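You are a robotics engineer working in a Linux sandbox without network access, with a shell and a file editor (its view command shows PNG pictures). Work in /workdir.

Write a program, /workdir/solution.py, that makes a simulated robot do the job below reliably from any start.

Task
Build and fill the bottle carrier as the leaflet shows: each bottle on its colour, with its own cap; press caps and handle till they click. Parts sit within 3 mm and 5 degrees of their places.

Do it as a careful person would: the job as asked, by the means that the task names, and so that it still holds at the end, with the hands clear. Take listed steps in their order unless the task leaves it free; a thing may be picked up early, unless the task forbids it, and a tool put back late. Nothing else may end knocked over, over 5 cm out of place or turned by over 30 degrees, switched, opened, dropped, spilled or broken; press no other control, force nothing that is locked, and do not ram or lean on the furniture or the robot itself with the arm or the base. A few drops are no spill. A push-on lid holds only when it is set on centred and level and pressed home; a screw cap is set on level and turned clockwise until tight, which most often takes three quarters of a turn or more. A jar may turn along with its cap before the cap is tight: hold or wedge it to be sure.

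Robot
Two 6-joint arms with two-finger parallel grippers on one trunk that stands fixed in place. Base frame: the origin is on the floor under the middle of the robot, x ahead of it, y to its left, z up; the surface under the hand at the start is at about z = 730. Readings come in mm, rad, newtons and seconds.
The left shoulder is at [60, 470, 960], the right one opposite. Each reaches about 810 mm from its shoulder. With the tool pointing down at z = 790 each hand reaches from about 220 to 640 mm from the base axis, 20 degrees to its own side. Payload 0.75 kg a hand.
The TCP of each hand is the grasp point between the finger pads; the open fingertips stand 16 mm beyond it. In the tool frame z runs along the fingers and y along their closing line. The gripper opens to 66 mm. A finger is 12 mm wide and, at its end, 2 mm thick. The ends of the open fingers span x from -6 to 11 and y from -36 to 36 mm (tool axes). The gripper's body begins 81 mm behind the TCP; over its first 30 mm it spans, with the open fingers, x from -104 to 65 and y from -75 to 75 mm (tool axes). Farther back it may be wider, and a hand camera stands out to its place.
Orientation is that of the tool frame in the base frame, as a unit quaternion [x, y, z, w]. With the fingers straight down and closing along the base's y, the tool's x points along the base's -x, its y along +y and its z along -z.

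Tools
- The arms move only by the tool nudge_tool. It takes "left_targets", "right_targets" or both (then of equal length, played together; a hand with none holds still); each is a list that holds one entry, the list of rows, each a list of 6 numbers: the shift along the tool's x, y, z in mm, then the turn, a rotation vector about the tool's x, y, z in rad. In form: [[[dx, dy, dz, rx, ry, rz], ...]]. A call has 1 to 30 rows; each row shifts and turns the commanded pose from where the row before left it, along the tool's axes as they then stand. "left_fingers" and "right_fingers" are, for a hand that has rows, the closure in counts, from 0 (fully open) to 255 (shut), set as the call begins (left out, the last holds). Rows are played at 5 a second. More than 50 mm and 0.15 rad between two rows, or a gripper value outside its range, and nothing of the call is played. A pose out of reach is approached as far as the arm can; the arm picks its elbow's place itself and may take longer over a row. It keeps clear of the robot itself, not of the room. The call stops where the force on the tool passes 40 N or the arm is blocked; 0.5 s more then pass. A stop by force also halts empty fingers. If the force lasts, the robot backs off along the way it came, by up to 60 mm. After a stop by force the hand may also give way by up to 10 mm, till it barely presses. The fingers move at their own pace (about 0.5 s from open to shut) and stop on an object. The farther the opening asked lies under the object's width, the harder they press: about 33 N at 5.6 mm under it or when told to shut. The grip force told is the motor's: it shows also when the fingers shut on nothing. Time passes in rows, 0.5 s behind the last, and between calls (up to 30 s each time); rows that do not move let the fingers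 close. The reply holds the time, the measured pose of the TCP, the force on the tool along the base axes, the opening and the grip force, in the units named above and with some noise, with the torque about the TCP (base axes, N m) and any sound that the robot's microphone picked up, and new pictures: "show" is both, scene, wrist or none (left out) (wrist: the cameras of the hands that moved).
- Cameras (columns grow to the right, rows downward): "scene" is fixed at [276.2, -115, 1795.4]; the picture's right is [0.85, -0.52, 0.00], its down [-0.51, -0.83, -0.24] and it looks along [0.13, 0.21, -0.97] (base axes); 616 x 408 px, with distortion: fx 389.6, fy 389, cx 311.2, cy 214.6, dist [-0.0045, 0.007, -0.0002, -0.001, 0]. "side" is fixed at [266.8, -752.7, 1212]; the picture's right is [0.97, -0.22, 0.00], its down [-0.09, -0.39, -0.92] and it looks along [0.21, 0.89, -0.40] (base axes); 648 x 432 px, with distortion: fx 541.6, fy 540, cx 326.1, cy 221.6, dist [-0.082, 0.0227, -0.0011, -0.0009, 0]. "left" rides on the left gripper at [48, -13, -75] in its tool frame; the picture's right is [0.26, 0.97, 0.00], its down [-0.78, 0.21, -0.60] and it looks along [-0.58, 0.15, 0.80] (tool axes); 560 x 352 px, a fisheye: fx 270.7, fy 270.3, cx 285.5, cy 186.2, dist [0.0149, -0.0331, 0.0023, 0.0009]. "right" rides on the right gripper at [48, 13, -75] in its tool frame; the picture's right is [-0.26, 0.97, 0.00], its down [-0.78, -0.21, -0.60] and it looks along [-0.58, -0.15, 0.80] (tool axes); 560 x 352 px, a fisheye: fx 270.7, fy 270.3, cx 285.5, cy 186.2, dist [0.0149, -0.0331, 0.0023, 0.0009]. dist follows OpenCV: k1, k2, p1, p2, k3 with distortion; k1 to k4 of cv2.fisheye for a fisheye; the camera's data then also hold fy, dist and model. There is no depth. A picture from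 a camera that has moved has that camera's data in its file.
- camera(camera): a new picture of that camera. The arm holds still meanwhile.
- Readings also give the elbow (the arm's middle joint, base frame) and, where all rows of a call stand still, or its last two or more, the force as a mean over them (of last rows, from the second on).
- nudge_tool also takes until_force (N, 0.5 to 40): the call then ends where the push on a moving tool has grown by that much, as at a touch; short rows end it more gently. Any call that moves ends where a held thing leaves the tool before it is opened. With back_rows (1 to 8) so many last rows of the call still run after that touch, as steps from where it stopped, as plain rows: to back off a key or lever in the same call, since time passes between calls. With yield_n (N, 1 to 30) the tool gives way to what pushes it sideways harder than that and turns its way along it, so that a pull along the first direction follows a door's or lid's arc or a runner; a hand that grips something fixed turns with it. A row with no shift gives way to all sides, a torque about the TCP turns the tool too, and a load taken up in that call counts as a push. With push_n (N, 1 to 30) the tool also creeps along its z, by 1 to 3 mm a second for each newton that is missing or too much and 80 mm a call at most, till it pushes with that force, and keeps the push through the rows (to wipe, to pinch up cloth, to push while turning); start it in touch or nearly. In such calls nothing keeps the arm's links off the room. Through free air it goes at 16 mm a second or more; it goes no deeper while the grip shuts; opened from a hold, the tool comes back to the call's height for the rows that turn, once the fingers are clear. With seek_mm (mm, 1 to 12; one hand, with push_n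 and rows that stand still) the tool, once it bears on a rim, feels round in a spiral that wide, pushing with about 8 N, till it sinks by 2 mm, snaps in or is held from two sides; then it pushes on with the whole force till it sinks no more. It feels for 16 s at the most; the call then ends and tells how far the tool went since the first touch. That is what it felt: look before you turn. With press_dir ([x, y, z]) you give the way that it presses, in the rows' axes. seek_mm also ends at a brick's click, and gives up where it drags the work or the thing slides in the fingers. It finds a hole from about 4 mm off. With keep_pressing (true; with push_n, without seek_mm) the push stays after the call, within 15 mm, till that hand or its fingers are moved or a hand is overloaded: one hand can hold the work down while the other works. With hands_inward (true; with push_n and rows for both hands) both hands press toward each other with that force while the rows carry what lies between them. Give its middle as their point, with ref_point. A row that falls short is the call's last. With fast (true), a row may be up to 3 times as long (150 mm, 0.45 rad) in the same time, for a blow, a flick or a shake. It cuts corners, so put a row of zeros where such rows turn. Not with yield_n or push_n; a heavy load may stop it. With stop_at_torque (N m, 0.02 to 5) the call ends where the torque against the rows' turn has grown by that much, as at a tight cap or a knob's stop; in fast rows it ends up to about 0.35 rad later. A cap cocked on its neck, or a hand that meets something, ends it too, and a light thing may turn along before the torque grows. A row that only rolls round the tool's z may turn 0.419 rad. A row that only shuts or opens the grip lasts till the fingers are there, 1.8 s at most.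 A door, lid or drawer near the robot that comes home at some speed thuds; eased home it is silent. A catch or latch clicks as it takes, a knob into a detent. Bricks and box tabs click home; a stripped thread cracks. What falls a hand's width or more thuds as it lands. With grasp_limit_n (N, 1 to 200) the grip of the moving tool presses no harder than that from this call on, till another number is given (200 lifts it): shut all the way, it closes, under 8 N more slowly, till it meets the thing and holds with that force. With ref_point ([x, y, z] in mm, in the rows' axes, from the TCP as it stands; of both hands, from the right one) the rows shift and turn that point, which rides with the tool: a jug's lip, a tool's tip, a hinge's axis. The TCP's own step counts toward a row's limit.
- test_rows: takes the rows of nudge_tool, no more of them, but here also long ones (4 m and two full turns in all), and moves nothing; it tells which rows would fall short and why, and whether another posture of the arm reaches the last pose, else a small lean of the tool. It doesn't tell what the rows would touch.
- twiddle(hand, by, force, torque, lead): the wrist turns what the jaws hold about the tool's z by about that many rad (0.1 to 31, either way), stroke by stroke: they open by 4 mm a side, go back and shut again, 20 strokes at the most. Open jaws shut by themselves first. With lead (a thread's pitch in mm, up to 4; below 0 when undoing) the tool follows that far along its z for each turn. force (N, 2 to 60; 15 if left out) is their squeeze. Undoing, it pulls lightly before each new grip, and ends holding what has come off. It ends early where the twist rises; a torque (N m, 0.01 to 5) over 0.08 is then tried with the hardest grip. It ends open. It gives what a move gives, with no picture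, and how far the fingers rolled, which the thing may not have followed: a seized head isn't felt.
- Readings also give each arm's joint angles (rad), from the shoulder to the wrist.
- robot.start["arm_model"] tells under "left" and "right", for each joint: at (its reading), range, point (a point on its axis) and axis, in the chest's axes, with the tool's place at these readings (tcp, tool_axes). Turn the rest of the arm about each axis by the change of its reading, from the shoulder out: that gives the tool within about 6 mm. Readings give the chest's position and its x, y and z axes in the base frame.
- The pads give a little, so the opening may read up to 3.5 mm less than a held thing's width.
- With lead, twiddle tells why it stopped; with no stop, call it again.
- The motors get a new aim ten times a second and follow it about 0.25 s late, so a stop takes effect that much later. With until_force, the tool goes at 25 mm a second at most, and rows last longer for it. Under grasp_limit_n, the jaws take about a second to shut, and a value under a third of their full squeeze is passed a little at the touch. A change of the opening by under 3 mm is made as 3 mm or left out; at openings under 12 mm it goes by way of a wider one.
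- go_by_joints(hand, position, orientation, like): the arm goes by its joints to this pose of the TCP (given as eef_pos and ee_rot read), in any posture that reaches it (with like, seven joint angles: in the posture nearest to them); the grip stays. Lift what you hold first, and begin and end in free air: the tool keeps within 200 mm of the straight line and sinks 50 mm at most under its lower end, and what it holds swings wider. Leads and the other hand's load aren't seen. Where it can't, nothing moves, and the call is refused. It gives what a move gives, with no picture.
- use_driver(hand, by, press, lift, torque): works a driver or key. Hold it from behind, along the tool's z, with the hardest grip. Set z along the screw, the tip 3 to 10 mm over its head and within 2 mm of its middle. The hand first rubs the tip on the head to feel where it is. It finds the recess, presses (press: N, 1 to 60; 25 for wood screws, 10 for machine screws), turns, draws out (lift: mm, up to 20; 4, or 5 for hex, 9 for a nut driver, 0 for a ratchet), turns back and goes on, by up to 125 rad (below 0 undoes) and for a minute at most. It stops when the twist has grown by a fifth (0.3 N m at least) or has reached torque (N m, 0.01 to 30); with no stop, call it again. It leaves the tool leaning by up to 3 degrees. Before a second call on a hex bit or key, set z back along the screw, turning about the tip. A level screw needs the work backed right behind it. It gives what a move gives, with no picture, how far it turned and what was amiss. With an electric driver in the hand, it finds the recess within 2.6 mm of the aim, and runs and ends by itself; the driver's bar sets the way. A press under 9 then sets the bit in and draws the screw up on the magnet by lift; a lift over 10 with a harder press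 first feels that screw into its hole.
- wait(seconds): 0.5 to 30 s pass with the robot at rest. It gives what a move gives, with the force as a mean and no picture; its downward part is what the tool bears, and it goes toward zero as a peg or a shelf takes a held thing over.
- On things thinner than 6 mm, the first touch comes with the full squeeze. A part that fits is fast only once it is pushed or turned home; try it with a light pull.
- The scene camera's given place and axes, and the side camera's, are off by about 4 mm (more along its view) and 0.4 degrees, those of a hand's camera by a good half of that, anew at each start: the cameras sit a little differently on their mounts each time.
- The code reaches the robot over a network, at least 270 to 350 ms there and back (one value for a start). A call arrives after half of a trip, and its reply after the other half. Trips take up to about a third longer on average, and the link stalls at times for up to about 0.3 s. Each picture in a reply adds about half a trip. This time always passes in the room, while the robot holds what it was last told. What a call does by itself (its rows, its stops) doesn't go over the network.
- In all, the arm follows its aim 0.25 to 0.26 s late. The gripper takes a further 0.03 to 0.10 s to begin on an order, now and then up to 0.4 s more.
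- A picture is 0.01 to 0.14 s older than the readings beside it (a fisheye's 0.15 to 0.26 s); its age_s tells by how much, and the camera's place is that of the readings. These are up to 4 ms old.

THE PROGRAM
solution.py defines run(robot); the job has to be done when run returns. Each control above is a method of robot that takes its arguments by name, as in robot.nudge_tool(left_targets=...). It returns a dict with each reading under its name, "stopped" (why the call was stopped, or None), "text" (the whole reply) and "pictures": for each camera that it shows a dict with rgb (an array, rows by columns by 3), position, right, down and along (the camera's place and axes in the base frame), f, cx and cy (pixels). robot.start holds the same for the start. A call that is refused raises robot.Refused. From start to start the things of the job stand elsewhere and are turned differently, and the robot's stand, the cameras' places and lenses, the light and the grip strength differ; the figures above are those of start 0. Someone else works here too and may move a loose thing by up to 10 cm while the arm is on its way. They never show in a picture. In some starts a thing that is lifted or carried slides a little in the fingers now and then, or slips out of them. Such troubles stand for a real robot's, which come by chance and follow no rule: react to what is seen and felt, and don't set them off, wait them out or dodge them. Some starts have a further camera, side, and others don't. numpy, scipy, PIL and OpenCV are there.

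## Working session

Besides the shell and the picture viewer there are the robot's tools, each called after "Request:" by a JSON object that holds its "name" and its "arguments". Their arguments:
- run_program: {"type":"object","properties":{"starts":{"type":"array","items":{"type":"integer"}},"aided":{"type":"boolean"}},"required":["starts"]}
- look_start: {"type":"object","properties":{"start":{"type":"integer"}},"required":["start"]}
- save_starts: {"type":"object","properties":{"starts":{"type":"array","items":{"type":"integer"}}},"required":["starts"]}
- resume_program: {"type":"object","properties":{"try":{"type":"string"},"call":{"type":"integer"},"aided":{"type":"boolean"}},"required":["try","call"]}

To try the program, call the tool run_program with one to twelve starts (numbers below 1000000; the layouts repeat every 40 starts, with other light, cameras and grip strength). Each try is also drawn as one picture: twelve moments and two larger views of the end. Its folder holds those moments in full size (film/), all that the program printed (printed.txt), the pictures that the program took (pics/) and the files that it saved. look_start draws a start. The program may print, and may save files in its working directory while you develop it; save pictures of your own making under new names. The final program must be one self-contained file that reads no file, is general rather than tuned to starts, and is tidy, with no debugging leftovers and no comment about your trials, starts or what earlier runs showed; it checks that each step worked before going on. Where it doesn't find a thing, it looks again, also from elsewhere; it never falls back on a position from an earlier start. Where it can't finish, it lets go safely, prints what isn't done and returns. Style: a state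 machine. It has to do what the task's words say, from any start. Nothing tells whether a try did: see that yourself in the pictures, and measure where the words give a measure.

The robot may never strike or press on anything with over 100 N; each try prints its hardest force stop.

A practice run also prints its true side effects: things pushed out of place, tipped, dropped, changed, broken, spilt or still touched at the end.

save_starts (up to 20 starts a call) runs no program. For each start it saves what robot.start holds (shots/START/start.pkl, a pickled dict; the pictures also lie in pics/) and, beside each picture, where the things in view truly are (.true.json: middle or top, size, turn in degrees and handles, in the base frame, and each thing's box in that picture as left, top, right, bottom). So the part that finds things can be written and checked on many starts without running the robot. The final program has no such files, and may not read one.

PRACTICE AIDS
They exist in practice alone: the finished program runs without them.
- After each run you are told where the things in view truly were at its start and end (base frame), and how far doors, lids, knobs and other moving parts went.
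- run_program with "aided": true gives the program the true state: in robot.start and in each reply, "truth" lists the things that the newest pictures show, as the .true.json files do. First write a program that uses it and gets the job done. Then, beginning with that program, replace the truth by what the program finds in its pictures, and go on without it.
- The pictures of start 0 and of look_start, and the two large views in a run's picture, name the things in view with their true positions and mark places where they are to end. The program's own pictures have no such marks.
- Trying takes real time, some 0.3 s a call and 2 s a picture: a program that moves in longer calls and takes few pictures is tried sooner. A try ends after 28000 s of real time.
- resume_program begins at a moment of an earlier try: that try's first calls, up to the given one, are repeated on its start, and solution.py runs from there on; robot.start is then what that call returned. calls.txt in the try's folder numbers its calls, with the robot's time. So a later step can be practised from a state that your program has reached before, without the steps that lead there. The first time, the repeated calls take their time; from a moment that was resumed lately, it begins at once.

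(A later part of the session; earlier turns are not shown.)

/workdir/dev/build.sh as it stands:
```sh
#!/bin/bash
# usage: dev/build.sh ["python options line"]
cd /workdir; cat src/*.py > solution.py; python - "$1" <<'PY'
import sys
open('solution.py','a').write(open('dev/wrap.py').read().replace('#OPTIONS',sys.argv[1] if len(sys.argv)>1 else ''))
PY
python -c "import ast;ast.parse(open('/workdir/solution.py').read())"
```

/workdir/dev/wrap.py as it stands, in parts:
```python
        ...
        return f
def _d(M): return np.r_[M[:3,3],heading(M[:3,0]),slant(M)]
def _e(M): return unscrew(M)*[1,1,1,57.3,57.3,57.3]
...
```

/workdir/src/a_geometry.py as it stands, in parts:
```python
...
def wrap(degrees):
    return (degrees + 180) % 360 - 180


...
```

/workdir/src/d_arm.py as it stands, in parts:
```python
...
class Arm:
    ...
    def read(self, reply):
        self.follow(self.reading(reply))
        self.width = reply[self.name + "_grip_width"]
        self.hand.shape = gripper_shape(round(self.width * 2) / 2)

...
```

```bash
    For each part:  choose, grasp, [hand_over], carry, insert, [centre], release, check, [press, check], choose
    To end:         choose, inspect, choose, finish, report
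    On a setback:   recover, [put_down], locate, choose; or abandon, finish, report
    """

    MOST_SETBACKS, MOST_ATTEMPTS, MOST_PULLS = 25, 7, 6

    def __init__(self, robot):
        super().__init__(robot, self.hear)
        self.leaflet = [self.boards[:1], self.boards[1:3], self.boards[3:], self.bottles, self.caps, [self.handle]]
        self.part = None
        self.pulls = self.setbacks = 0
        self.inspected = False
        self.state = "wake"

    def run(self):
        while self.state:
            self.step()

    def step(self):
        """Runs one state. Whatever goes wrong in it, the hands are got out of it safely."""
        try:
            self.state = getattr(self, self.state)()
        except Exception as setback:
            print(f"{self.state}: {setback}")
            self.setbacks += 1
            ending = {"abandon": "finish", "finish": "report", "report": None}
            self.state = ending.get(self.state, "recover" if self.setbacks < self.MOST_SETBACKS else "abandon")

    def hear(self, text):
        """Notes whether the part in work has clicked home or popped off again."""
        sounds = re.findall(r"\b(snap|click|pop)", text)
        if sounds and self.part and self.part.clicks:
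            self.part.done = self.part.clicked = sounds[-1] != "pop"

    # ------------------------------------------------------------------------------------------ getting ready

    def wake(self):
        """Learns where each camera sits on its hand, from the fingers in its picture."""
        for arm in self.arms:
            arm.anchor()
            arm.move(arm.raised(arm.pose(), 1000))
            arm.park()
            arm.fingers(Arm.OPEN)
            self.belief.observe(arm.hand, [arm.view()])
        return "orient"

    def orient(self):
        """Finds the carrier and calibrates both arms on it."""
        stations = [(self.left, (500, 50), -35, 65, 380), (self.left, (560, 150), -20, 60, 330),
                    (self.right, (500, -30), 45, 65, 350), (self.right, (380, 50), 60, 70, 350)]
        for arm, target, *way in stations:
            arm.fellow.park()
            if arm.watch(np.array([*target, TABLE + 20]), *way) and self.search_carrier(arm.view()):
                self.circle_carrier(arm, 300)
                self.circle_carrier(arm.fellow, 300)
                return "survey"
        raise Setback("the carrier is not to be found")

    def survey(self):
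        """Finds both trays and all parts, from as many stations as that takes."""
        right = [(490, -240, 25, 78, 420), (500, -220, 0, 65, 350), (480, -320, 0, 75, 400), (520, -140, 30, 65, 380)]
        left = [(540, 330, 0, 70, 400), (480, 270, -25, 70, 400), (380, 330, 0, 88, 400), (380, 200, -50, 80, 380),
                (420, 480, 20, 80, 350), (600, 330, -30, 55, 280), (280, 330, -60, 80, 350), (600, 240, 10, 55, 300)]
        for arm, stations, things in ((self.right, right, [self.kit]), (self.left, left, self.bottles + self.caps)):
            arm.fellow.park()
            for number, (x, y, *way) in enumerate(stations):
                if number < 2 or not all(thing.known for thing in things):
                    if arm.watch(np.array([x, y, TABLE + 20]), *way):
                        self.take_stock(arm.view())
        return "draw"

    def draw(self):
        """Draws the carrier in by one of its walls, in as many goes as the arms need."""
        carrier, path = self.carrier, self.plan_slide()
        distance, angle = gap(carrier.pose(), path[-1])
        if distance < 18 and angle < 8:
            return "calibrate"
        self.pulls += 1
        if self.pulls > self.MOST_PULLS:
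            print("draw: the carrier cannot be drawn in any farther")
            return "calibrate"
        arm, hold, path = self.plan_pull(path)
        arm.fellow.park()
        arm.fingers(40)
        if self.close_in(arm, carrier, hold, STIR) and gap(carrier.pose(), path[0])[0] <= 12:
            arm.fingers(0)
            if arm.grips(WALL):
                carrier.attach(arm.hand)
                for stretch in np.array_split(path[1:], -(-len(path) // 13)):
                    arm.move(*shift(z=1) @ stretch @ inv(carrier.local), step=20, free=False)
                carrier.attach(None)
            carrier.reset(None, upright(carrier.pose(), TABLE), spread(5, 0.1, 0.05, 3))
            arm.fingers(30)
        arm.back_off(70)
        self.find_carrier(arm)
        return "draw"

    def calibrate(self):
        """Calibrates both arms where they are going to work."""
        for arm in self.arms:
            self.circle_carrier(arm, 210)
        return "choose"

    # ------------------------------------------------------------------------------------------ putting parts in

    def choose(self):
        """Picks the next part in the order of the leaflet, and among equals one that the fingers have room for."""
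        steps = [[part for part in step if not (part.done or part.given_up)] for step in self.leaflet]
        waiting = next((step for step in steps if step), [])
        if waiting in ([], [self.handle]) and not self.inspected:
            return "inspect"
        if not waiting:
            return "finish"
        if not all(part.known for part in waiting):
            self.part = next(part for part in waiting if not part.known)
            return "locate"
        if isinstance(waiting[0], Bottle):
            waiting.sort(key=lambda part: (not part.standing(), -norm(part.pose()[:3, 3] - self.left.shoulder)))
        rooms = {}
        for part in sorted(waiting, key=lambda part: not part.fallen):
            rooms[part] = self.plan_grasp(part)
            if rooms[part] < 0 and part.fallen:
                rooms[part] = self.plan_pick(part)
            if rooms[part] > (0.5 if part.fallen else 2.5):
                break
        self.part = part = max(rooms, key=rooms.get)
        part.attempts += 1
        if rooms[part] >= 0 and part.attempts <= self.MOST_ATTEMPTS:
            return "grasp"
        if isinstance(part, Bottle) and part.standing():
            part.given_up = True
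            return "choose"
        if part.attempts > self.MOST_ATTEMPTS:
            return "abandon"
        raise Setback(f"there is no room to take the {part.name}")

    def grasp(self):
        """Takes the part and lifts it. A bottle that already stands in its cell is only shifted."""
        part, arm = self.part, self.part.arm
        self.inspected = False
        if arm.side * arm.fellow.pose()[1, 3] > 0:
            arm.fellow.park()
        arm.claim([part.pose() @ part.hold])
        standing = isinstance(part, Bottle) and part.standing() and not part.passing
        if standing:
            self.take_post(part)
        arm.anchor()
        arm.fingers(part.opening())
        if not self.close_in(arm, part, part.hold, part.stir):
            raise Setback(f"the {part.name} is not as it was seen")
        arm.fingers(0)
        if not arm.grips(part.width):
            raise Setback(f"the fingers missed the {part.name}")
        part.lay, part.mishaps = shift(*-part.pose()[:3, 3]) @ part.pose(), 0
        part.taken()
        if standing:
            self.track(part, self.look(*self.arms, skip=[part]), spread(0.3), scales=(1, 8))
            arm.move(part.tool_at(np.eye(4)), free=False)
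            return "centre"
        arm.move(shift(z=part.lift) @ arm.pose(), step=20)
        return "hand_over" if part.passing else "carry"

    def hand_over(self):
        """Passes the part to the other hand, which takes it the way it has to go in."""
        part, giver, taker = self.part, self.part.arm, self.part.arm.fellow
        if not self.track(part, self.look(giver, skip=[part]), part.slide, giver.pads()):
            raise Setback(f"the {part.name} is not seen in the fingers")
        taker.park()
        hold, goal = self.offer(part)
        self.track(part, self.look(giver, skip=[part]), part.slide / 2, giver.pads())
        giver.hand.loosen(spread(2.5, 2.5, 0.5, 0.5))
        taker.anchor()
        taker.fingers(part.girth + part.play)
        if not self.close_in(taker, part, hold, part.shake / 2):
            raise Setback(f"the {part.name} is not as it was seen")
        taker.fingers(0)
        if not taker.grips(part.girth):
            raise Setback(f"the fingers missed the {part.name}")
        giver.fingers(part.opening())
        part.arm, part.hold, part.goal, part.lay = taker, hold, goal, np.eye(4)
        part.width, part.passing = part.girth, False
        part.taken()
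        giver.retreat(80)
        giver.park()
        return "carry"

    def carry(self):
        """Takes the part to just over its seat, finding with both cameras how it sits in the fingers."""
        part, arm = self.part, self.part.arm
        arm.claim([part.tool_at(pose) for pose in (*part.looks(), np.eye(4))])
        for number, pose in enumerate(part.looks()):
            if number == 0:
                arm.travel(arm.raised(part.tool_at(pose), 0))
                self.take_post(part)
                arm.anchor()
            else:
                arm.move(part.tool_at(pose))
            views = self.look(*self.arms, skip=[part, part.home, self.carrier])
            if self.track(self.carrier, views, STIR / 4, enough=0.65) == 0:
                arm.back_off(60)
                self.find_carrier(arm.fellow)
                raise Setback("the carrier was not where it had been")
            if part.home is not self.carrier:
                self.track(part.home, views, spread(0.5), scales=(1,) if number else (1, 3))
            if not self.track(part, views, part.slide / (3 if number else 1), arm.pads()):
                raise Setback(f"the {part.name} is not seen in the fingers")
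        if isinstance(part, Bottle):
            part.local = shift(*arm.bias) @ part.local
        return "insert"

    def insert(self):
        """Lowers the part in short steps, till it is down or bears on something. One that strays from its line
        before it has entered is raised for another go."""
        def halted():
            return arm.miss()[2] >= 2.2

        part, arm = self.part, self.part.arm
        first, *way = part.way_in()
        foot = part.local[:3, 3]
        arm.settle(part.tool_at(first), 0.8, foot)
        for pose in way:
            for push in part.pushes:
                above_rim = part.height() > part.rim
                if above_rim and not push:
                    arm.steer(foot)
                arm.drive(part.tool_at(pose), push=push)
                at_rim = above_rim and (part.height() < part.rim + 2 or halted())
                if at_rim and norm(arm.miss(foot)[:2]) > part.capture + 0.4 * part.strays:
                    part.strays += 1
                    arm.move(part.tool_at(part.looks()[-1]))
                    return "insert"
                if not halted() or part.height() < part.rest:
                    break
            if halted() or part.height() < part.rest:
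                break
        if isinstance(part, Bottle) and part.height() < 8:
            return "centre"
        if push:
            arm.unload()
        return "release"

    def centre(self):
        """Slides a bottle on the floor of its cell to the middle of its dot."""
        part, arm, push = self.part, self.part.arm, 0
        for attempt in range(8):
            *aside, height = part.error()[:3, 3]
            if norm(aside) < 0.6 + 0.12 * attempt and height < 1.2 + 0.15 * attempt:
                break
            push += 2 if height > 1.2 and push < 8 else 0
            arm.steer(part.local[:3, 3])
            arm.drive(part.tool_at(np.eye(4)), push=push)
        return "release"

    def release(self):
        """Lets the part go. Where a bottle then stands tells how far the cameras misjudge one in the fingers."""
        part, arm = self.part, self.part.arm
        expected = part.error()[:2, 3]
        part.let_go()
        arm.fingers(part.ajar())
        arm.back_off(60)
        self.review(part)
        if isinstance(part, Bottle) and part.standing() and part.attempts == 1:
            surprise = (inv(arm.pose()) @ self.carrier.pose())[:3, :2] @ (part.error()[:2, 3] - expected)
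            arm.bias += np.clip(surprise, -1.5, 1.5) * [0.6, 0.3, 0]
        return "check"

    def check(self):
        """A part is done when it has clicked or, if it has no click, when it is seen in its seat."""
        part = self.part
        part.done = part.clicked if part.clicks else part.seated()
        if not part.done and part.entered() and part.presses < 2 * part.attempts:
            return "press"
        if isinstance(part, Cap):
            part.home.done = part.home.seated()
        return "choose"

    def press(self):
        """Presses on the middle of the part, harder and harder till it clicks. Of a part that has no click, the
        fingertips tell how far it has gone down."""
        part, arm = self.part, self.part.arm
        part.presses += 1
        arm.fingers(part.pressing_width)
        aim = self.plan_press(part)
        arm.travel(shift(z=25) @ aim)
        arm.settle(shift(z=7) @ aim, 1)
        for push in range(0, 56 if part.clicks else 20, 4):
            arm.drive(shift(z=-1) @ aim, push=push)
            aim[2, 3] = min(aim[2, 3], arm.pose()[2, 3])
            if part.clicked or arm.force > 32:
                break
        arm.unload()
        if part.clicked:
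            part.reset(part.home, part.goal, part.shake / 10)
        elif part.clicks:
            part.loosen(part.shake / 2)
        else:
            sunk = apply(part.pose(), (0, 0, part.top)) - apply(arm.pose(), FINGERTIPS)
            part.local = shift(z=-sunk[2]) @ part.local
            part.let_go()
        arm.back_off(55)
        self.review(part)
        return "check"

    def inspect(self):
        """Looks at the filled carrier from both sides, and has what is off its place put right."""
        target = apply(self.carrier.pose(), (0, 0, 70))
        for bottle in self.bottles:
            bottle.loosen(bottle.shake / 2)
        for arm in self.arms:
            if arm.peer(target, 0, 60, 230):
                view = arm.view()
                self.track(self.carrier, [view], STIR / 2)
                for bottle in self.bottles:
                    self.track(bottle, [view], bottle.shake / 5, scales=(1,))
        for bottle in self.bottles:
            bottle.done = bottle.seated()
        self.inspected = True
        return "choose"

    # ------------------------------------------------------------------------------------------ setbacks

    def recover(self):
        """Gets the hands out of what went wrong, and goes on with the part if it is still in the fingers."""
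        part = self.part
        if part and part.held():
            arm = part.arm
            if part.clicked:
                return "release"
            if part.passing and arm.fellow.cramped():
                arm.fellow.fingers(Arm.OPEN)
                arm.fellow.retreat(70)
            if arm.grips(part.width):
                part.mishaps += 1
                if not part.passing:
                    arm.back_off(np.clip(part.lift - part.height(), 0, part.lift))
                return "put_down" if part.mishaps > 2 else "hand_over" if part.passing else "carry"
            part.parent, part.local, part.fallen = None, None, True
            arm.back_off(70)
        elif part and part.parent is part.home:
            part.fallen = True
        if self.carrier.parent:
            self.carrier.attach(None)
        for arm in self.arms:
            if arm.cramped():
                arm.fingers(min(Arm.OPEN, arm.width + 12))
                arm.back_off(70)
        return "orient" if part is None else "choose" if part.clicked else "locate"

    def locate(self):
        """Looks for a part that is not where it should be, first round that place and then everywhere. One that has
        fallen may have upset others."""
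        part = self.part
        places = [part.middle()[:2]] if part.known else [part.arm.pose()[:2, 3]] if part.arm else []
        places += [(500, 300), (330, 20), (500, -250), (330, 450), (580, -20), (330, -400)]
        for place, swing in product(places, (0, 50, -50)):
            target = np.array([*place, TABLE + 20])
            if not (views := self.look_over(part, target, swing, 330)):
                continue
            for view in views:
                self.take_stock(view)
            shown = [view for view in views if part.known and self.belief.exposure(part, view) > 0.4]
            there = shown and (self.track(part, shown, STIR / 4, scales=(1,)) or 0) > 0.7 * part.fallen
            if there or self.rummage(part, views, target, 240):
                for other in self.parts:
                    if part.fallen and other.known and not other.done and any(self.missing(other, v) for v in views):
                        self.rummage(other, views, other.middle(), 140)
                if there or self.examine(part):
                    return "choose"
        return "abandon"

    def put_down(self):
        """Sets the part in the fingers down on the table, to take it afresh."""
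        part, arm = self.part, self.part.arm
        spot = self.plan_rest(part)
        arm.travel(shift(z=40) @ spot)
        arm.settle(shift(z=5) @ spot, 3)
        arm.drive(shift(z=-1) @ spot, push=2)
        part.attach(None)
        part.loosen(part.shake)
        part.fallen = True
        arm.fingers(part.opening())
        arm.back_off(70)
        return "locate"

    # ------------------------------------------------------------------------------------------ the end

    def abandon(self):
        """Gives the job up, with nothing left in the fingers."""
        if self.part and self.part.held() and self.part.arm.grips(self.part.width):
            self.put_down()
        return "finish"

    def finish(self):
        """Takes the hands clear. The first may have had to wait for the second."""
        for arm in (*self.arms, self.left):
            arm.park()
        return "report"

    def report(self):
        missing = [part.name for part in self.parts if not part.done]
        print("Not done: " + ", ".join(missing) if missing else "The carrier is built and filled.")


def run(robot):
    Job(robot).run()
EOF
cat > /tmp/e.py <<'EOF'
import sys; sys.path.insert(0,'/workdir/dev')
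from ed import *
sub('a_geometry.py',[('''TABLE = 730.0
''','''TABLE = 730.0
FINGERTIPS = np.array([2.5, 0.0, 16.9])  # the middle of the fingertips in the tool frame
'''),('''    return pointing(point, yaw, tilt) @ shift(-2.5, 0, beyond - 16.9)''','''    return pointing(point, yaw, tilt) @ shift(z=beyond) @ shift(*-FINGERTIPS)'''),
('''HUES = {"red": (0, 10), "orange": (26, 9), "yellow": (54, 10), "green": (138, 28), "blue": (216, 14),
        "purple": (265, 16), "wood": (31, 12)}''','''HUES = {"red": (0, 10), "orange": (26, 9), "yellow": (54, 10), "green": (138, 28), "blue": (216, 14),
        "purple": (265, 16), "wood": (31, 12)}  # middle and width''')])
sub('b_shapes.py',[('SOCKET_X = 110.5\n','GROOVES, SOCKET_X = (-32, 32), 110.5\n'),
('TRAY_FLOOR, TRAY_RIM = 6.0, 13.8\n','TRAY_FLOOR, TRAY_RIM = 6.0, 13.8\nKIT_CLIPS = (0, 0), (-45, -55), (-45, -110), (78, -85), (0, 54.5)  # for the dividers, the plate and the handle\n'),
('''        shape.solid([finger(x, y, z) for z, x0, x1, y0, y1 in sections for x in (x0, x1) for y in (y0 - closing / 2, y1)])
''','''        shape.solid([finger(x, y, z) for z, x0, x1, y0, y1 in sections
                     for x, y in product((x0, x1), (y0 - closing / 2, y1))])
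''')])
sub('c_belief.py',[('''    def correct(self, step):
        for body in self.bodies:''','''    def best_of(self, poses, fit):
        """Makes a fit from each of the poses and keeps the one with the most merit, if any has some."""
        before, best = self.save(), (0, None)
        for pose in poses:
            if (merit := fit(pose)) > best[0]:
                best = merit, self.save()
            self.restore(before)
        self.restore(best[1] or before)
        return best[1] is not None

    def correct(self, step):
        for body in self.bodies:''')])
sub('d_arm.py',[('''        if abs(waist) > 80 or not (34 < elbow < 160 and lift < 68 and abs(twist) < 120 and 18 < wrist < 120 and abs(roll) < 165):
''','''        if not (abs(waist) <= 80 and lift < 68 and 34 < elbow < 160 and abs(twist) < 120 and 18 < wrist < 120
                and abs(roll) < 165):
'''),('''    def fingers(self, width):
''','''    def peer(self, target, swing, elevation, distance):
        """Points the camera at the target, so far round from the arm's own side, with the other arm away."""
        self.fellow.park()
        return self.watch(target, heading(target - self.shoulder) + swing, elevation, distance)

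    def fingers(self, width):
''')])
sub('f_search.py',[('''            nudges = np.array([shift(*self.middle) @ screw(step) @ shift(*-self.middle) for step in (0 * steps[0], *steps)])
''','''            nudges = shift(*self.middle) @ np.array([np.eye(4), *map(screw, steps)]) @ shift(*-self.middle)
'''),('FARTHEST = 670.0\n','FARTHEST = 670.0  # beyond this x the arms cannot pick anything up\n')])
sub('e_parts.py',[('''    def place(self):
        return self.home.pose() @ self.goal
''','''    def taken(self):
        """Has the belief leave the part in the fingers that have just shut on it."""
        self.attach(self.arm.hand)
        self.loosen(self.shake / 2, self.arm.pads())

    def place(self):
        return self.home.pose() @ self.goal

    def tool_at(self, pose):
        """The pose of the hand that has the part at this pose relative to its seat."""
        return self.place() @ pose @ inv(self.local)
'''),('''    def seated(self):
        error = self.error()
''','''    def height(self):
        return self.error()[2, 3]

    def seated(self):
        error = self.error()
'''),('''
    def mistaken(self, view):
        """Whether the picture shows the part the other way up than believed, which is then put right."""
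        return False
''',''),
('''        """Both ends have the same outline, but the top is evenly lit and the hollow is not."""''','''        """Whether the picture shows the cap the other way up than believed, which is then put right. Both ends have
        the same outline, but the top is evenly lit and the hollow is not."""'''),
('''    def __init__(self, belief, name, shape, home, seat, rim, holds, spots):
        self.half, self.girth, self.top = shape.skin.max(0) * [1, 2, 1]
        super().__init__(belief, name, shape, home, seat)
        self.rim, self.holds = rim - seat[2, 3], ranked(holds)
        self.picks = [(shift(x, 0, z) @ turn("x", 90) @ fingertips((0, 0, 0), yaw + flip, tilt, 2.2 - abs(tilt) / 12),
                       width) for (x, z, yaw, width), flip, tilt in product(spots, (0, 180), (0, 15, -15, 30, -30))]
''','''    def __init__(self, belief, name, shape, home, seat):
        self.half, self.girth, self.top = shape.skin.max(0) * [1, 2, 1]
        super().__init__(belief, name, shape, home, seat)
        self.picks = [(shift(x, 0, z) @ turn("x", 90) @ fingertips((0, 0, 0), yaw + flip, tilt, 2.2 - abs(tilt) / 12),
                       width) for x, z, yaw, width in self.spans for flip in (0, 180) for tilt in (0, 15, -15, 30, -30)]
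'''),
('''    """A divider or the plate. One lower corner goes in first and draws the carrier into line for the other."""
''','''    """A divider or the plate. One lower corner goes in first and draws the carrier into line for the other.
    Its spans are where the fingers take it from edge to edge when it lies flat."""
'''),
('''    drop = 16.0
''','''    rim, drop = WALL_TOP - FLOOR, 16.0
'''),
('''        if self.entered() and self.error()[2, 3] < 4:''','''        if self.entered() and self.height() < 4:'''),
('''class Plate(Board):
    """The plate finds its slot by sliding down the wall."""

    drop = 10.0
''','''class LongDivider(Board):
    """In the tray the handle stands close by it, so it is taken near one end, with the hand leaning away."""

    holds = ranked(fingertips((x, 0, 38), 180, tilt) for x, tilt in ((62, 48), (66, 52), (68, 58), (10, 0), (10, 15)))
    spans = [(x, 30, 0, 60) for x in (0, -12, 12)]

    def __init__(self, belief, carrier):
        super().__init__(belief, "long divider", board_shape(186, 5, 60, GROOVES, (53, 31)), carrier, shift(z=FLOOR))


class ShortDivider(Board):
    holds = ranked(fingertips((22, 0, 38), yaw, tilt) for tilt in (0, 10, 20, 30) for yaw in (180, 0))
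    spans = [(x, 30, 0, 60) for x in (-24, 24)]

    def __init__(self, belief, carrier, groove):
        super().__init__(belief, "short divider", board_shape(126, 5, 60, (0,), (5, 29)), carrier,
                         shift(groove, 0, FLOOR) @ turn("z", 90))


class Plate(Board):
    """The plate finds its slot by sliding down the wall."""

    rim, drop = 25.0, 10.0
    holds = ranked(fingertips((0, 0, 44), yaw, tilt) for tilt in (0, 10, 20, 30) for yaw in (180, 0))
    spans = [(0, 17, 90, 50)]

    def __init__(self, belief, carrier):
        super().__init__(belief, "name plate", plate_shape(), carrier, shift(0, -74.5, 12))
'''),
('''        if abs(self.error()[2, 3]) < 5:''','''        if abs(self.height()) < 5:'''),
('''< 8 and self.error()[2, 3] < 7.5:''','''< 8 and self.height() < 7.5:'''),
])
EOF
python /tmp/e.py; cat dev/lib.py | head -20; cd dev; OMP_NUM_THREADS=1 timeout 500 python fake.py "[7,1]"; cd ..; cat src/*.py | awk 'length>120' ; cat src/*.py > /tmp/all.py; python -m pyflakes /tmp/all.py 2>&1 | head
```

```text
import glob, pickle, json, sys, os
sys.path.insert(0,'/workdir/dev')
exec(compile(''.join(open(f).read() for f in sorted(glob.glob('/workdir/src/*.py'))),'/workdir/dev/_all.py','exec'))
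open('/workdir/dev/_all.py','w').write(''.join(open(f).read() for f in sorted(glob.glob('/workdir/src/*.py'))))
from mont import mont
np.set_printoptions(suppress=True,precision=2,linewidth=200)
def draw(view,bodies,sc=2,crop=None):
    im=cv2.resize(np.clip(view.image,0,255).astype(np.uint8)[...,::-1],None,fx=sc,fy=sc,interpolation=cv2.INTER_CUBIC)
    for b in bodies:
        if not(b.known and b.shape): continue
        s=Sighting(view,b)
        if len(s.points):
            for u in (s.pixels(s.points)+.5)*sc-.5: cv2.circle(im,tuple(np.round(u*16).astype(int)),13,(255,255,0),-1,cv2.LINE_AA,4)
    if crop: im=im[int(crop[1]*sc):int(crop[3]*sc),int(crop[0]*sc):int(crop[2]*sc)]
    return im
def desc(M): return np.r_[M[:3,3],heading(M[:3,0]),slant(M)].round(1)
The carrier is built and filled.
7 20s [306.  24. -90.] [306.  24. -90.] loR48/2 shR10/10 shR0/10 naR0/6 grL22/9 puL14/6 orL8/6 yeL14/6 reL0/7 blL0/7 reL0/4 orL0/4 yeL12/4 blL0/4 puL6/4 grL0/2 haR20/30 []
The carrier is built and filled.
1 18s [306.  24.  90.] [306.  24.  90.] loR48/2 shR10/10 shR10/10 naR20/4 grL22/5 puL14/6 orL14/6 yeL8/8 reL8/6 blL0/7 reL6/4 orL0/4 yeL0/4 grL6/3 blL0/4 puL0/4 haR38/31 []
python3.13: No module named pyflakesbash: git: command not found
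```

```bash
cd /workdir; python - <<'EOF'
s=open('dev/wrap.py').read()
s=s.replace("def _d(M):","""import builtins
def print(*a,**k):
    e=sys.exc_info()[0]
    if e and e is not Setback and 'Refused' not in e.__name__: builtins.print('BUG',traceback.format_exc())
    builtins.print(*a,**k)
def _d(M):""",1)
open('dev/wrap.py','w').write(s)
EOF
dev/build.sh "DROP=lambda p,r: r.random()<(0.3 if isinstance(p,Cap) else 0.75 if isinstance(p,Handle) else 0.08 if isinstance(p,Bottle) else 0); UNTIL='job.setbacks>7 or PX.n>1300'"; rm -f runs/031_*/log.pkl
```

```text
(no output)
```

Request:
{"name": "run_program", "arguments": {"starts": [12,13,14,15,16,17,18,19,20,21], "aided": true}}

```text
start 12: the program ran to its end; ended at 1245 s after 708 calls; force stops 0; side effects: none; picture: runs/032_start12/film.png
truly, at the start (base frame, mm): plywood carrier base middle [496.0, -13.0, 755.0], turned 2.0 degrees; long divider middle [583.0, -297.0, 766.0], turned -95.0 degrees; short divider middle [532.0, -247.0, 766.0], turned -95.0 degrees; short divider middle [478.0, -243.0, 766.0], turned -95.0 degrees; picnic name plate middle [492.0, -367.0, 765.0], turned -95.0 degrees; red juice bottle middle [575.0, 275.0, 789.0], turned -90.0 degrees; orange juice bottle middle [652.0, 351.0, 789.0], turned -90.0 degrees; yellow juice bottle middle [575.0, 199.0, 789.0], turned -90.0 degrees; green juice bottle middle [652.0, 199.0, 789.0], turned -90.0 degrees; blue juice bottle middle [575.0, 351.0, 789.0], turned -90.0 degrees; purple juice bottle middle [652.0, 275.0, 789.0], turned -90.0 degrees; red juice cap middle [513.0, 187.0, 744.0], turned -90.0 degrees; orange juice cap middle [384.0, 135.0, 738.0], turned -31.0 degrees; yellow juice cap middle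 [513.0, 327.0, 744.0], turned -90.0 degrees; green juice cap middle [429.0, 424.0, 738.0], turned -97.0 degrees; blue juice cap middle [456.0, 356.0, 744.0], turned -121.0 degrees
truly, at the end (base frame, mm): plywood carrier base middle [320.0, -6.0, 755.0], turned 87.0 degrees; long divider middle [316.0, -6.0, 767.0], turned -93.0 degrees; short divider middle [314.0, -38.0, 767.0], turned 177.0 degrees; short divider middle [318.0, 26.0, 767.0], turned 177.0 degrees; picnic name plate middle [390.0, -9.0, 771.0], turned 87.0 degrees; red juice bottle middle [280.0, -68.0, 790.0], turned -152.0 degrees; orange juice bottle middle [282.0, -5.0, 790.0], turned -137.0 degrees; yellow juice bottle middle [285.0, 60.0, 790.0], turned -92.0 degrees; green juice bottle middle [345.0, -72.0, 790.0], turned -152.0 degrees; blue juice bottle middle [349.0, -7.0, 790.0], turned -122.0 degrees; purple juice bottle middle [352.0, 56.0, 790.0], turned -137.0 degrees; red juice cap middle [280.0, -68.0, 842.0], turned -92.0 degrees; orange juice cap middle [282.0, -5.0, 842.0], turned -17.0 degrees; yellow juice cap middle [285.0, 60.0, 842.0], turned -136.0 degrees; green juice cap middle [345.0, -72.0, 842.0], turned 127.0 degrees; blue juice cap middle [349.0, -7.0, 842.0], turned -139.0 degrees

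start 13: the program ran to its end; ended at 1351 s after 722 calls; force stops 0; side effects: none; picture: runs/032_start13/film.png
truly, at the start (base frame, mm): plywood carrier base middle [509.0, 8.0, 755.0], turned -71.0 degrees; long divider middle [515.0, -290.0, 766.0], turned -93.0 degrees; short divider middle [462.0, -242.0, 766.0], turned -93.0 degrees; short divider middle [407.0, -239.0, 766.0], turned -93.0 degrees; picnic name plate middle [425.0, -363.0, 765.0], turned -93.0 degrees; red juice bottle middle [539.0, 294.0, 789.0], turned -91.0 degrees; orange juice bottle middle [617.0, 369.0, 789.0], turned -91.0 degrees; yellow juice bottle middle [538.0, 218.0, 789.0], turned -91.0 degrees; green juice bottle middle [615.0, 217.0, 789.0], turned -91.0 degrees; blue juice bottle middle [540.0, 370.0, 789.0], turned -91.0 degrees; purple juice bottle middle [616.0, 293.0, 789.0], turned -91.0 degrees; red juice cap middle [476.0, 207.0, 744.0], turned -91.0 degrees; orange juice cap middle [285.0, 212.0, 738.0], turned 137.0 degrees; yellow juice cap middle [478.0, 347.0, 744.0], turned -91.0 degrees; green juice cap middle [430.0, 383.0, 744.0], turned -91.0 degrees; blue juice cap middle [454.0, 278.0, 744.0], turned 93.0 degrees
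truly, at the end (base frame, mm): plywood carrier base middle [315.0, 26.0, 755.0], turned -87.0 degrees; long divider middle [319.0, 26.0, 767.0], turned -87.0 degrees; short divider middle [317.0, 57.0, 767.0], turned -177.0 degrees; short divider middle [320.0, -6.0, 767.0], turned -177.0 degrees; picnic name plate middle [244.0, 23.0, 771.0], turned -87.0 degrees; red juice bottle middle [349.0, 91.0, 790.0], turned -118.0 degrees; orange juice bottle middle [352.0, 26.0, 790.0], turned -162.0 degrees; yellow juice bottle middle [356.0, -37.0, 790.0], turned -87.0 degrees; green juice bottle middle [283.0, 88.0, 790.0], turned -87.0 degrees; blue juice bottle middle [286.0, 23.0, 790.0], turned -117.0 degrees; purple juice bottle middle [288.0, -42.0, 790.0], turned -163.0 degrees; red juice cap middle [349.0, 91.0, 842.0], turned -73.0 degrees; orange juice cap middle [352.0, 26.0, 842.0], turned 112.0 degrees; yellow juice cap middle [356.0, -37.0, 842.0], turned -72.0 degrees; green juice cap middle [283.0, 88.0, 842.0], turned 152.0 degrees; blue juice cap middle [286.0, 23.0, 842.0], turned 52.0 degrees

start 14: the program ran to its end; ended at 1563 s after 817 calls; force stops 0; side effects: none; picture: runs/032_start14/film.png
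truly, at the start (base frame, mm): plywood carrier base middle [511.0, 8.0, 755.0], turned -15.0 degrees; long divider middle [576.0, -277.0, 766.0], turned -85.0 degrees; short divider middle [517.0, -237.0, 766.0], turned -85.0 degrees; short divider middle [462.0, -242.0, 766.0], turned -85.0 degrees; picnic name plate middle [498.0, -362.0, 765.0], turned -85.0 degrees; red juice bottle middle [575.0, 275.0, 789.0], turned -90.0 degrees; orange juice bottle middle [652.0, 351.0, 789.0], turned -90.0 degrees; yellow juice bottle middle [575.0, 199.0, 789.0], turned -90.0 degrees; green juice bottle middle [652.0, 199.0, 789.0], turned -90.0 degrees; blue juice bottle middle [575.0, 351.0, 789.0], turned -90.0 degrees; purple juice bottle middle [652.0, 275.0, 789.0], turned -90.0 degrees; red juice cap middle [513.0, 187.0, 744.0], turned -90.0 degrees; orange juice cap middle [372.0, 190.0, 738.0], turned -163.0 degrees; yellow juice cap middle [428.0, 414.0, 738.0], turned 179.0 degrees; green juice cap middle [453.0, 353.0, 744.0], turned 116.0 degrees; blue juice cap middle [513.0, 257.0, 744.0], turned -90.0 degrees
truly, at the end (base frame, mm): plywood carrier base middle [307.0, 24.0, 755.0], turned -88.0 degrees; long divider middle [311.0, 24.0, 767.0], turned -88.0 degrees; short divider middle [309.0, 57.0, 767.0], turned -177.0 degrees; short divider middle [311.0, -8.0, 767.0], turned -178.0 degrees; picnic name plate middle [237.0, 21.0, 771.0], turned -88.0 degrees; red juice bottle middle [342.0, 89.0, 790.0], turned -102.0 degrees; orange juice bottle middle [344.0, 26.0, 790.0], turned -118.0 degrees; yellow juice bottle middle [348.0, -39.0, 790.0], turned -88.0 degrees; green juice bottle middle [275.0, 86.0, 790.0], turned -133.0 degrees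; blue juice bottle middle [278.0, 22.0, 790.0], turned -118.0 degrees; purple juice bottle middle [279.0, -41.0, 790.0], turned -148.0 degrees; red juice cap middle [342.0, 89.0, 842.0], turned -57.0 degrees; orange juice cap middle [344.0, 26.0, 842.0], turned -174.0 degrees; yellow juice cap middle [348.0, -39.0, 842.0], turned -162.0 degrees; green juice cap middle [275.0, 86.0, 842.0], turned 44.0 degrees; blue juice cap middle [278.0, 22.0, 842.0], turned -133.0 degrees

start 15: the program ran to its end; ended at 1293 s after 711 calls; force stops 0; side effects: none; picture: runs/032_start15/film.png
truly, at the start (base frame, mm): plywood carrier base middle [494.0, 21.0, 755.0], turned 175.0 degrees; long divider middle [586.0, -261.0, 766.0], turned -91.0 degrees; short divider middle [532.0, -215.0, 766.0], turned -91.0 degrees; short divider middle [477.0, -214.0, 766.0], turned -91.0 degrees; picnic name plate middle [499.0, -337.0, 765.0], turned -91.0 degrees; red juice bottle middle [587.0, 279.0, 789.0], turned -92.0 degrees; orange juice bottle middle [666.0, 352.0, 789.0], turned -92.0 degrees; yellow juice bottle middle [585.0, 203.0, 789.0], turned -92.0 degrees; green juice bottle middle [662.0, 201.0, 789.0], turned -92.0 degrees; blue juice bottle middle [585.0, 365.0, 789.0], turned -8.0 degrees; purple juice bottle middle [664.0, 276.0, 789.0], turned -92.0 degrees; red juice cap middle [522.0, 192.0, 744.0], turned -92.0 degrees; orange juice cap middle [367.0, 178.0, 738.0], turned 60.0 degrees; yellow juice cap middle [526.0, 332.0, 744.0], turned -92.0 degrees; green juice cap middle [479.0, 370.0, 744.0], turned -92.0 degrees; blue juice cap middle [524.0, 262.0, 744.0], turned -92.0 degrees
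truly, at the end (base frame, mm): plywood carrier base middle [320.0, 21.0, 755.0], turned 93.0 degrees; long divider middle [316.0, 21.0, 767.0], turned -87.0 degrees; short divider middle [317.0, -12.0, 767.0], turned -177.0 degrees; short divider middle [314.0, 52.0, 767.0], turned -177.0 degrees; picnic name plate middle [391.0, 25.0, 771.0], turned 93.0 degrees; red juice bottle middle [287.0, -46.0, 790.0], turned -133.0 degrees; orange juice bottle middle [284.0, 19.0, 790.0], turned -130.0 degrees; yellow juice bottle middle [280.0, 83.0, 790.0], turned -88.0 degrees; green juice bottle middle [354.0, -41.0, 790.0], turned -103.0 degrees; blue juice bottle middle [349.0, 22.0, 790.0], turned -34.0 degrees; purple juice bottle middle [347.0, 85.0, 790.0], turned 136.0 degrees; red juice cap middle [287.0, -46.0, 842.0], turned -134.0 degrees; orange juice cap middle [284.0, 19.0, 842.0], turned 63.0 degrees; yellow juice cap middle [280.0, 83.0, 842.0], turned -134.0 degrees; green juice cap middle [354.0, -41.0, 842.0], turned 135.0 degrees; blue juice cap middle [349.0, 22.0, 842.0], turned -134.0 degrees

start 16: the program ran to its end; ended at 1475 s after 786 calls; force stops 0; side effects: none; picture: runs/032_start16/film.png
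truly, at the start (base frame, mm): plywood carrier base middle [461.0, 15.0, 755.0], turned 26.0 degrees; long divider middle [588.0, -301.0, 766.0], turned -96.0 degrees; short divider middle [538.0, -250.0, 766.0], turned -96.0 degrees; short divider middle [483.0, -244.0, 766.0], turned -96.0 degrees; picnic name plate middle [495.0, -369.0, 765.0], turned -96.0 degrees; red juice bottle middle [580.0, 292.0, 789.0], turned -87.0 degrees; orange juice bottle middle [653.0, 372.0, 789.0], turned -87.0 degrees; yellow juice bottle middle [584.0, 216.0, 789.0], turned -87.0 degrees; green juice bottle middle [661.0, 221.0, 789.0], turned -87.0 degrees; blue juice bottle middle [576.0, 368.0, 789.0], turned -87.0 degrees; purple juice bottle middle [657.0, 296.0, 789.0], turned -87.0 degrees; red juice cap middle [523.0, 201.0, 744.0], turned -87.0 degrees; orange juice cap middle [455.0, 294.0, 744.0], turned -120.0 degrees; yellow juice cap middle [515.0, 341.0, 744.0], turned -87.0 degrees; green juice cap middle [465.0, 374.0, 744.0], turned -87.0 degrees; blue juice cap middle [519.0, 271.0, 744.0], turned -87.0 degrees
truly, at the end (base frame, mm): plywood carrier base middle [324.0, 29.0, 755.0], turned 88.0 degrees; long divider middle [320.0, 29.0, 767.0], turned -92.0 degrees; short divider middle [318.0, -3.0, 767.0], turned 178.0 degrees; short divider middle [320.0, 61.0, 767.0], turned 178.0 degrees; picnic name plate middle [393.0, 26.0, 771.0], turned 88.0 degrees; red juice bottle middle [284.0, -34.0, 790.0], turned -119.0 degrees; orange juice bottle middle [286.0, 30.0, 790.0], turned -134.0 degrees; yellow juice bottle middle [288.0, 93.0, 790.0], turned -90.0 degrees; green juice bottle middle [350.0, -36.0, 790.0], turned -110.0 degrees; blue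 juice bottle middle [353.0, 27.0, 790.0], turned -119.0 degrees; purple juice bottle middle [356.0, 90.0, 790.0], turned -135.0 degrees; red juice cap middle [284.0, -34.0, 842.0], turned -90.0 degrees; orange juice cap middle [286.0, 30.0, 842.0], turned 174.0 degrees; yellow juice cap middle [288.0, 93.0, 842.0], turned -133.0 degrees; green juice cap middle [350.0, -36.0, 842.0], turned -10.0 degrees; blue juice cap middle [353.0, 27.0, 842.0], turned -117.0 degrees

start 17: the program ran to its end; ended at 2192 s after 1033 calls; force stops 0; side effects: none; picture: runs/032_start17/film.png
truly, at the start (base frame, mm): plywood carrier base middle [490.0, 109.0, 755.0], turned 144.0 degrees; long divider middle [580.0, -185.0, 766.0], turned -90.0 degrees; short divider middle [525.0, -140.0, 766.0], turned -90.0 degrees; short divider middle [470.0, -140.0, 766.0], turned -90.0 degrees; picnic name plate middle [495.0, -263.0, 765.0], turned -90.0 degrees; red juice bottle middle [577.0, 382.0, 789.0], turned -91.0 degrees; orange juice bottle middle [656.0, 456.0, 789.0], turned -91.0 degrees; yellow juice bottle middle [575.0, 306.0, 789.0], turned -91.0 degrees; green juice bottle middle [652.0, 304.0, 789.0], turned -91.0 degrees; blue juice bottle middle [585.0, 473.0, 789.0], turned -4.0 degrees; purple juice bottle middle [654.0, 380.0, 789.0], turned -91.0 degrees; red juice cap middle [513.0, 296.0, 744.0], turned -91.0 degrees; orange juice cap middle [466.0, 333.0, 744.0], turned -91.0 degrees; yellow juice cap middle [516.0, 436.0, 744.0], turned -91.0 degrees; green juice cap middle [469.0, 473.0, 744.0], turned -91.0 degrees; blue juice cap middle [514.0, 366.0, 744.0], turned -91.0 degrees
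truly, at the end (base frame, mm): plywood carrier base middle [324.0, 34.0, 755.0], turned 94.0 degrees; long divider middle [319.0, 34.0, 767.0], turned -86.0 degrees; short divider middle [321.0, 1.0, 767.0], turned -176.0 degrees; short divider middle [318.0, 65.0, 767.0], turned -176.0 degrees; picnic name plate middle [394.0, 38.0, 771.0], turned 94.0 degrees; red juice bottle middle [291.0, -33.0, 790.0], turned -132.0 degrees; orange juice bottle middle [287.0, 32.0, 790.0], turned -148.0 degrees; yellow juice bottle middle [283.0, 95.0, 790.0], turned -117.0 degrees; green juice bottle middle [355.0, -28.0, 790.0], turned -31.0 degrees; blue juice bottle middle [351.0, 34.0, 790.0], turned -45.0 degrees; purple juice bottle middle [349.0, 100.0, 790.0], turned -132.0 degrees; red juice cap middle [291.0, -33.0, 842.0], turned -103.0 degrees; orange juice cap middle [287.0, 32.0, 842.0], turned -168.0 degrees; yellow juice cap middle [283.0, 95.0, 842.0], turned -147.0 degrees; green juice cap middle [355.0, -28.0, 842.0], turned 123.0 degrees; blue juice cap middle [351.0, 34.0, 842.0], turned -125.0 degrees

start 18: the program ran to its end; ended at 1594 s after 863 calls; force stops 0; side effects: none; picture: runs/032_start18/film.png
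truly, at the start (base frame, mm): plywood carrier base middle [559.0, 108.0, 755.0], turned -95.0 degrees; long divider middle [580.0, -185.0, 766.0], turned -90.0 degrees; short divider middle [525.0, -140.0, 766.0], turned -90.0 degrees; short divider middle [470.0, -140.0, 766.0], turned -90.0 degrees; picnic name plate middle [495.0, -263.0, 765.0], turned -90.0 degrees; red juice bottle middle [576.0, 383.0, 789.0], turned -90.0 degrees; orange juice bottle middle [653.0, 460.0, 789.0], turned -90.0 degrees; yellow juice bottle middle [577.0, 307.0, 789.0], turned -90.0 degrees; green juice bottle middle [654.0, 308.0, 789.0], turned -90.0 degrees; blue juice bottle middle [576.0, 459.0, 789.0], turned -90.0 degrees; purple juice bottle middle [653.0, 384.0, 789.0], turned -90.0 degrees; red juice cap middle [515.0, 295.0, 744.0], turned -90.0 degrees; orange juice cap middle [369.0, 325.0, 738.0], turned 80.0 degrees; yellow juice cap middle [514.0, 435.0, 744.0], turned -90.0 degrees; green juice cap middle [466.0, 471.0, 744.0], turned -90.0 degrees; blue juice cap middle [514.0, 365.0, 744.0], turned -90.0 degrees
truly, at the end (base frame, mm): plywood carrier base middle [304.0, 23.0, 755.0], turned -89.0 degrees; long divider middle [309.0, 24.0, 767.0], turned -89.0 degrees; short divider middle [308.0, 56.0, 767.0], turned -179.0 degrees; short divider middle [309.0, -8.0, 767.0], turned -179.0 degrees; picnic name plate middle [234.0, 23.0, 771.0], turned -89.0 degrees; red juice bottle middle [340.0, 88.0, 790.0], turned -118.0 degrees; orange juice bottle middle [342.0, 23.0, 790.0], turned -134.0 degrees; yellow juice bottle middle [342.0, -41.0, 790.0], turned -133.0 degrees; green juice bottle middle [275.0, 87.0, 790.0], turned -134.0 degrees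; blue juice bottle middle [276.0, 24.0, 790.0], turned -134.0 degrees; purple juice bottle middle [275.0, -42.0, 790.0], turned -164.0 degrees; red juice cap middle [340.0, 88.0, 842.0], turned -73.0 degrees; orange juice cap middle [342.0, 23.0, 842.0], turned 120.0 degrees; yellow juice cap middle [342.0, -41.0, 842.0], turned -103.0 degrees; green juice cap middle [275.0, 87.0, 842.0], turned -88.0 degrees; blue juice cap middle [276.0, 24.0, 842.0], turned -177.0 degrees

start 19: the program ran to its end; ended at 1268 s after 700 calls; force stops 0; side effects: none; picture: runs/032_start19/film.png
truly, at the start (base frame, mm): plywood carrier base middle [577.0, 72.0, 755.0], turned -166.0 degrees; long divider middle [580.0, -185.0, 766.0], turned -90.0 degrees; short divider middle [525.0, -140.0, 766.0], turned -90.0 degrees; short divider middle [470.0, -140.0, 766.0], turned -90.0 degrees; picnic name plate middle [495.0, -263.0, 765.0], turned -90.0 degrees; red juice bottle middle [575.0, 375.0, 789.0], turned -90.0 degrees; orange juice bottle middle [652.0, 451.0, 789.0], turned -90.0 degrees; yellow juice bottle middle [575.0, 299.0, 789.0], turned -90.0 degrees; green juice bottle middle [652.0, 299.0, 789.0], turned -90.0 degrees; blue juice bottle middle [575.0, 451.0, 789.0], turned -90.0 degrees; purple juice bottle middle [652.0, 375.0, 789.0], turned -90.0 degrees; red juice cap middle [513.0, 287.0, 744.0], turned -90.0 degrees; orange juice cap middle [467.0, 235.0, 738.0], turned -176.0 degrees; yellow juice cap middle [513.0, 427.0, 744.0], turned -90.0 degrees; green juice cap middle [462.0, 430.0, 744.0], turned 82.0 degrees; blue juice cap middle [513.0, 357.0, 744.0], turned -90.0 degrees
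truly, at the end (base frame, mm): plywood carrier base middle [306.0, 30.0, 755.0], turned -90.0 degrees; long divider middle [311.0, 30.0, 767.0], turned -90.0 degrees; short divider middle [312.0, 62.0, 767.0], turned 180.0 degrees; short divider middle [311.0, -2.0, 767.0], turned 180.0 degrees; picnic name plate middle [236.0, 30.0, 771.0], turned -90.0 degrees; red juice bottle middle [343.0, 93.0, 790.0], turned -120.0 degrees; orange juice bottle middle [343.0, 30.0, 790.0], turned -142.0 degrees; yellow juice bottle middle [343.0, -35.0, 790.0], turned -136.0 degrees; green juice bottle middle [278.0, 95.0, 790.0], turned -136.0 degrees; blue juice bottle middle [276.0, 30.0, 790.0], turned -136.0 degrees; purple juice bottle middle [276.0, -33.0, 790.0], turned -151.0 degrees; red juice cap middle [343.0, 93.0, 842.0], turned -58.0 degrees; orange juice cap middle [343.0, 30.0, 842.0], turned -162.0 degrees; yellow juice cap middle [343.0, -35.0, 842.0], turned -136.0 degrees; green juice cap middle [278.0, 95.0, 842.0], turned 22.0 degrees; blue juice cap middle [276.0, 30.0, 842.0], turned -136.0 degrees

start 20: the program ran to its end; ended at 1302 s after 726 calls; force stops 0; side effects: none; picture: runs/032_start20/film.png
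truly, at the start (base frame, mm): plywood carrier base middle [538.0, 132.0, 755.0], turned 176.0 degrees; long divider middle [569.0, -185.0, 766.0], turned -90.0 degrees; short divider middle [514.0, -141.0, 766.0], turned -90.0 degrees; short divider middle [459.0, -141.0, 766.0], turned -90.0 degrees; picnic name plate middle [484.0, -264.0, 765.0], turned -90.0 degrees; red juice bottle middle [584.0, 394.0, 789.0], turned -87.0 degrees; orange juice bottle middle [657.0, 474.0, 789.0], turned -87.0 degrees; yellow juice bottle middle [587.0, 318.0, 789.0], turned -87.0 degrees; green juice bottle middle [664.0, 322.0, 789.0], turned -87.0 degrees; blue juice bottle middle [580.0, 470.0, 789.0], turned -87.0 degrees; purple juice bottle middle [661.0, 398.0, 789.0], turned -87.0 degrees; red juice cap middle [526.0, 303.0, 744.0], turned -87.0 degrees; orange juice cap middle [331.0, 291.0, 738.0], turned 53.0 degrees; yellow juice cap middle [519.0, 443.0, 744.0], turned -87.0 degrees; green juice cap middle [470.0, 477.0, 744.0], turned -87.0 degrees; blue juice cap middle [523.0, 373.0, 744.0], turned -87.0 degrees
truly, at the end (base frame, mm): plywood carrier base middle [308.0, 33.0, 755.0], turned 92.0 degrees; long divider middle [304.0, 34.0, 767.0], turned -88.0 degrees; short divider middle [305.0, 1.0, 767.0], turned -178.0 degrees; short divider middle [303.0, 66.0, 767.0], turned -178.0 degrees; picnic name plate middle [378.0, 37.0, 771.0], turned 93.0 degrees; red juice bottle middle [273.0, -31.0, 790.0], turned -131.0 degrees; orange juice bottle middle [271.0, 31.0, 790.0], turned -145.0 degrees; yellow juice bottle middle [270.0, 96.0, 790.0], turned -100.0 degrees; green juice bottle middle [340.0, -30.0, 790.0], turned -145.0 degrees;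 blue juice bottle middle [337.0, 35.0, 790.0], turned -130.0 degrees; purple juice bottle middle [336.0, 99.0, 790.0], turned 139.0 degrees; red juice cap middle [273.0, -31.0, 842.0], turned -120.0 degrees; orange juice cap middle [271.0, 31.0, 842.0], turned 24.0 degrees; yellow juice cap middle [270.0, 96.0, 842.0], turned -145.0 degrees; green juice cap middle [340.0, -30.0, 842.0], turned -70.0 degrees; blue juice cap middle [337.0, 35.0, 842.0], turned -130.0 degrees

start 21: the program ran to its end; ended at 1839 s after 920 calls; force stops 0; side effects: none; picture: runs/032_start21/film.png
truly, at the start (base frame, mm): plywood carrier base middle [550.0, 7.0, 755.0], turned -89.0 degrees; long divider middle [569.0, -291.0, 766.0], turned -97.0 degrees; short divider middle [520.0, -239.0, 766.0], turned -97.0 degrees; short divider middle [466.0, -232.0, 766.0], turned -97.0 degrees; picnic name plate middle [475.0, -357.0, 765.0], turned -97.0 degrees; red juice bottle middle [588.0, 285.0, 789.0], turned -96.0 degrees; orange juice bottle middle [672.0, 353.0, 789.0], turned -96.0 degrees; yellow juice bottle middle [580.0, 209.0, 789.0], turned -96.0 degrees; green juice bottle middle [657.0, 202.0, 789.0], turned -96.0 degrees; blue juice bottle middle [595.0, 361.0, 789.0], turned -96.0 degrees; purple juice bottle middle [664.0, 277.0, 789.0], turned -96.0 degrees; red juice cap middle [517.0, 203.0, 744.0], turned -96.0 degrees; orange juice cap middle [330.0, 287.0, 738.0], turned 110.0 degrees; yellow juice cap middle [531.0, 343.0, 744.0], turned -96.0 degrees; green juice cap middle [477.0, 333.0, 744.0], turned 67.0 degrees; blue juice cap middle [524.0, 273.0, 744.0], turned -96.0 degrees
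truly, at the end (base frame, mm): plywood carrier base middle [307.0, 29.0, 755.0], turned -87.0 degrees; long divider middle [311.0, 29.0, 767.0], turned -86.0 degrees; short divider middle [309.0, 61.0, 767.0], turned -177.0 degrees; short divider middle [313.0, -3.0, 767.0], turned -177.0 degrees; picnic name plate middle [237.0, 25.0, 771.0], turned -86.0 degrees; red juice bottle middle [341.0, 94.0, 790.0], turned -122.0 degrees; orange juice bottle middle [344.0, 31.0, 790.0], turned -123.0 degrees; yellow juice bottle middle [347.0, -32.0, 790.0], turned -52.0 degrees; green juice bottle middle [273.0, 92.0, 790.0], turned -123.0 degrees; blue juice bottle middle [278.0, 26.0, 790.0], turned -135.0 degrees; purple juice bottle middle [282.0, -37.0, 790.0], turned -153.0 degrees; red juice cap middle [341.0, 94.0, 842.0], turned -93.0 degrees; orange juice cap middle [344.0, 31.0, 842.0], turned 82.0 degrees; yellow juice cap middle [347.0, -32.0, 842.0], turned -167.0 degrees; green juice cap middle [273.0, 92.0, 842.0], turned 43.0 degrees; blue juice cap middle [278.0, 26.0, 842.0], turned -138.0 degrees
```

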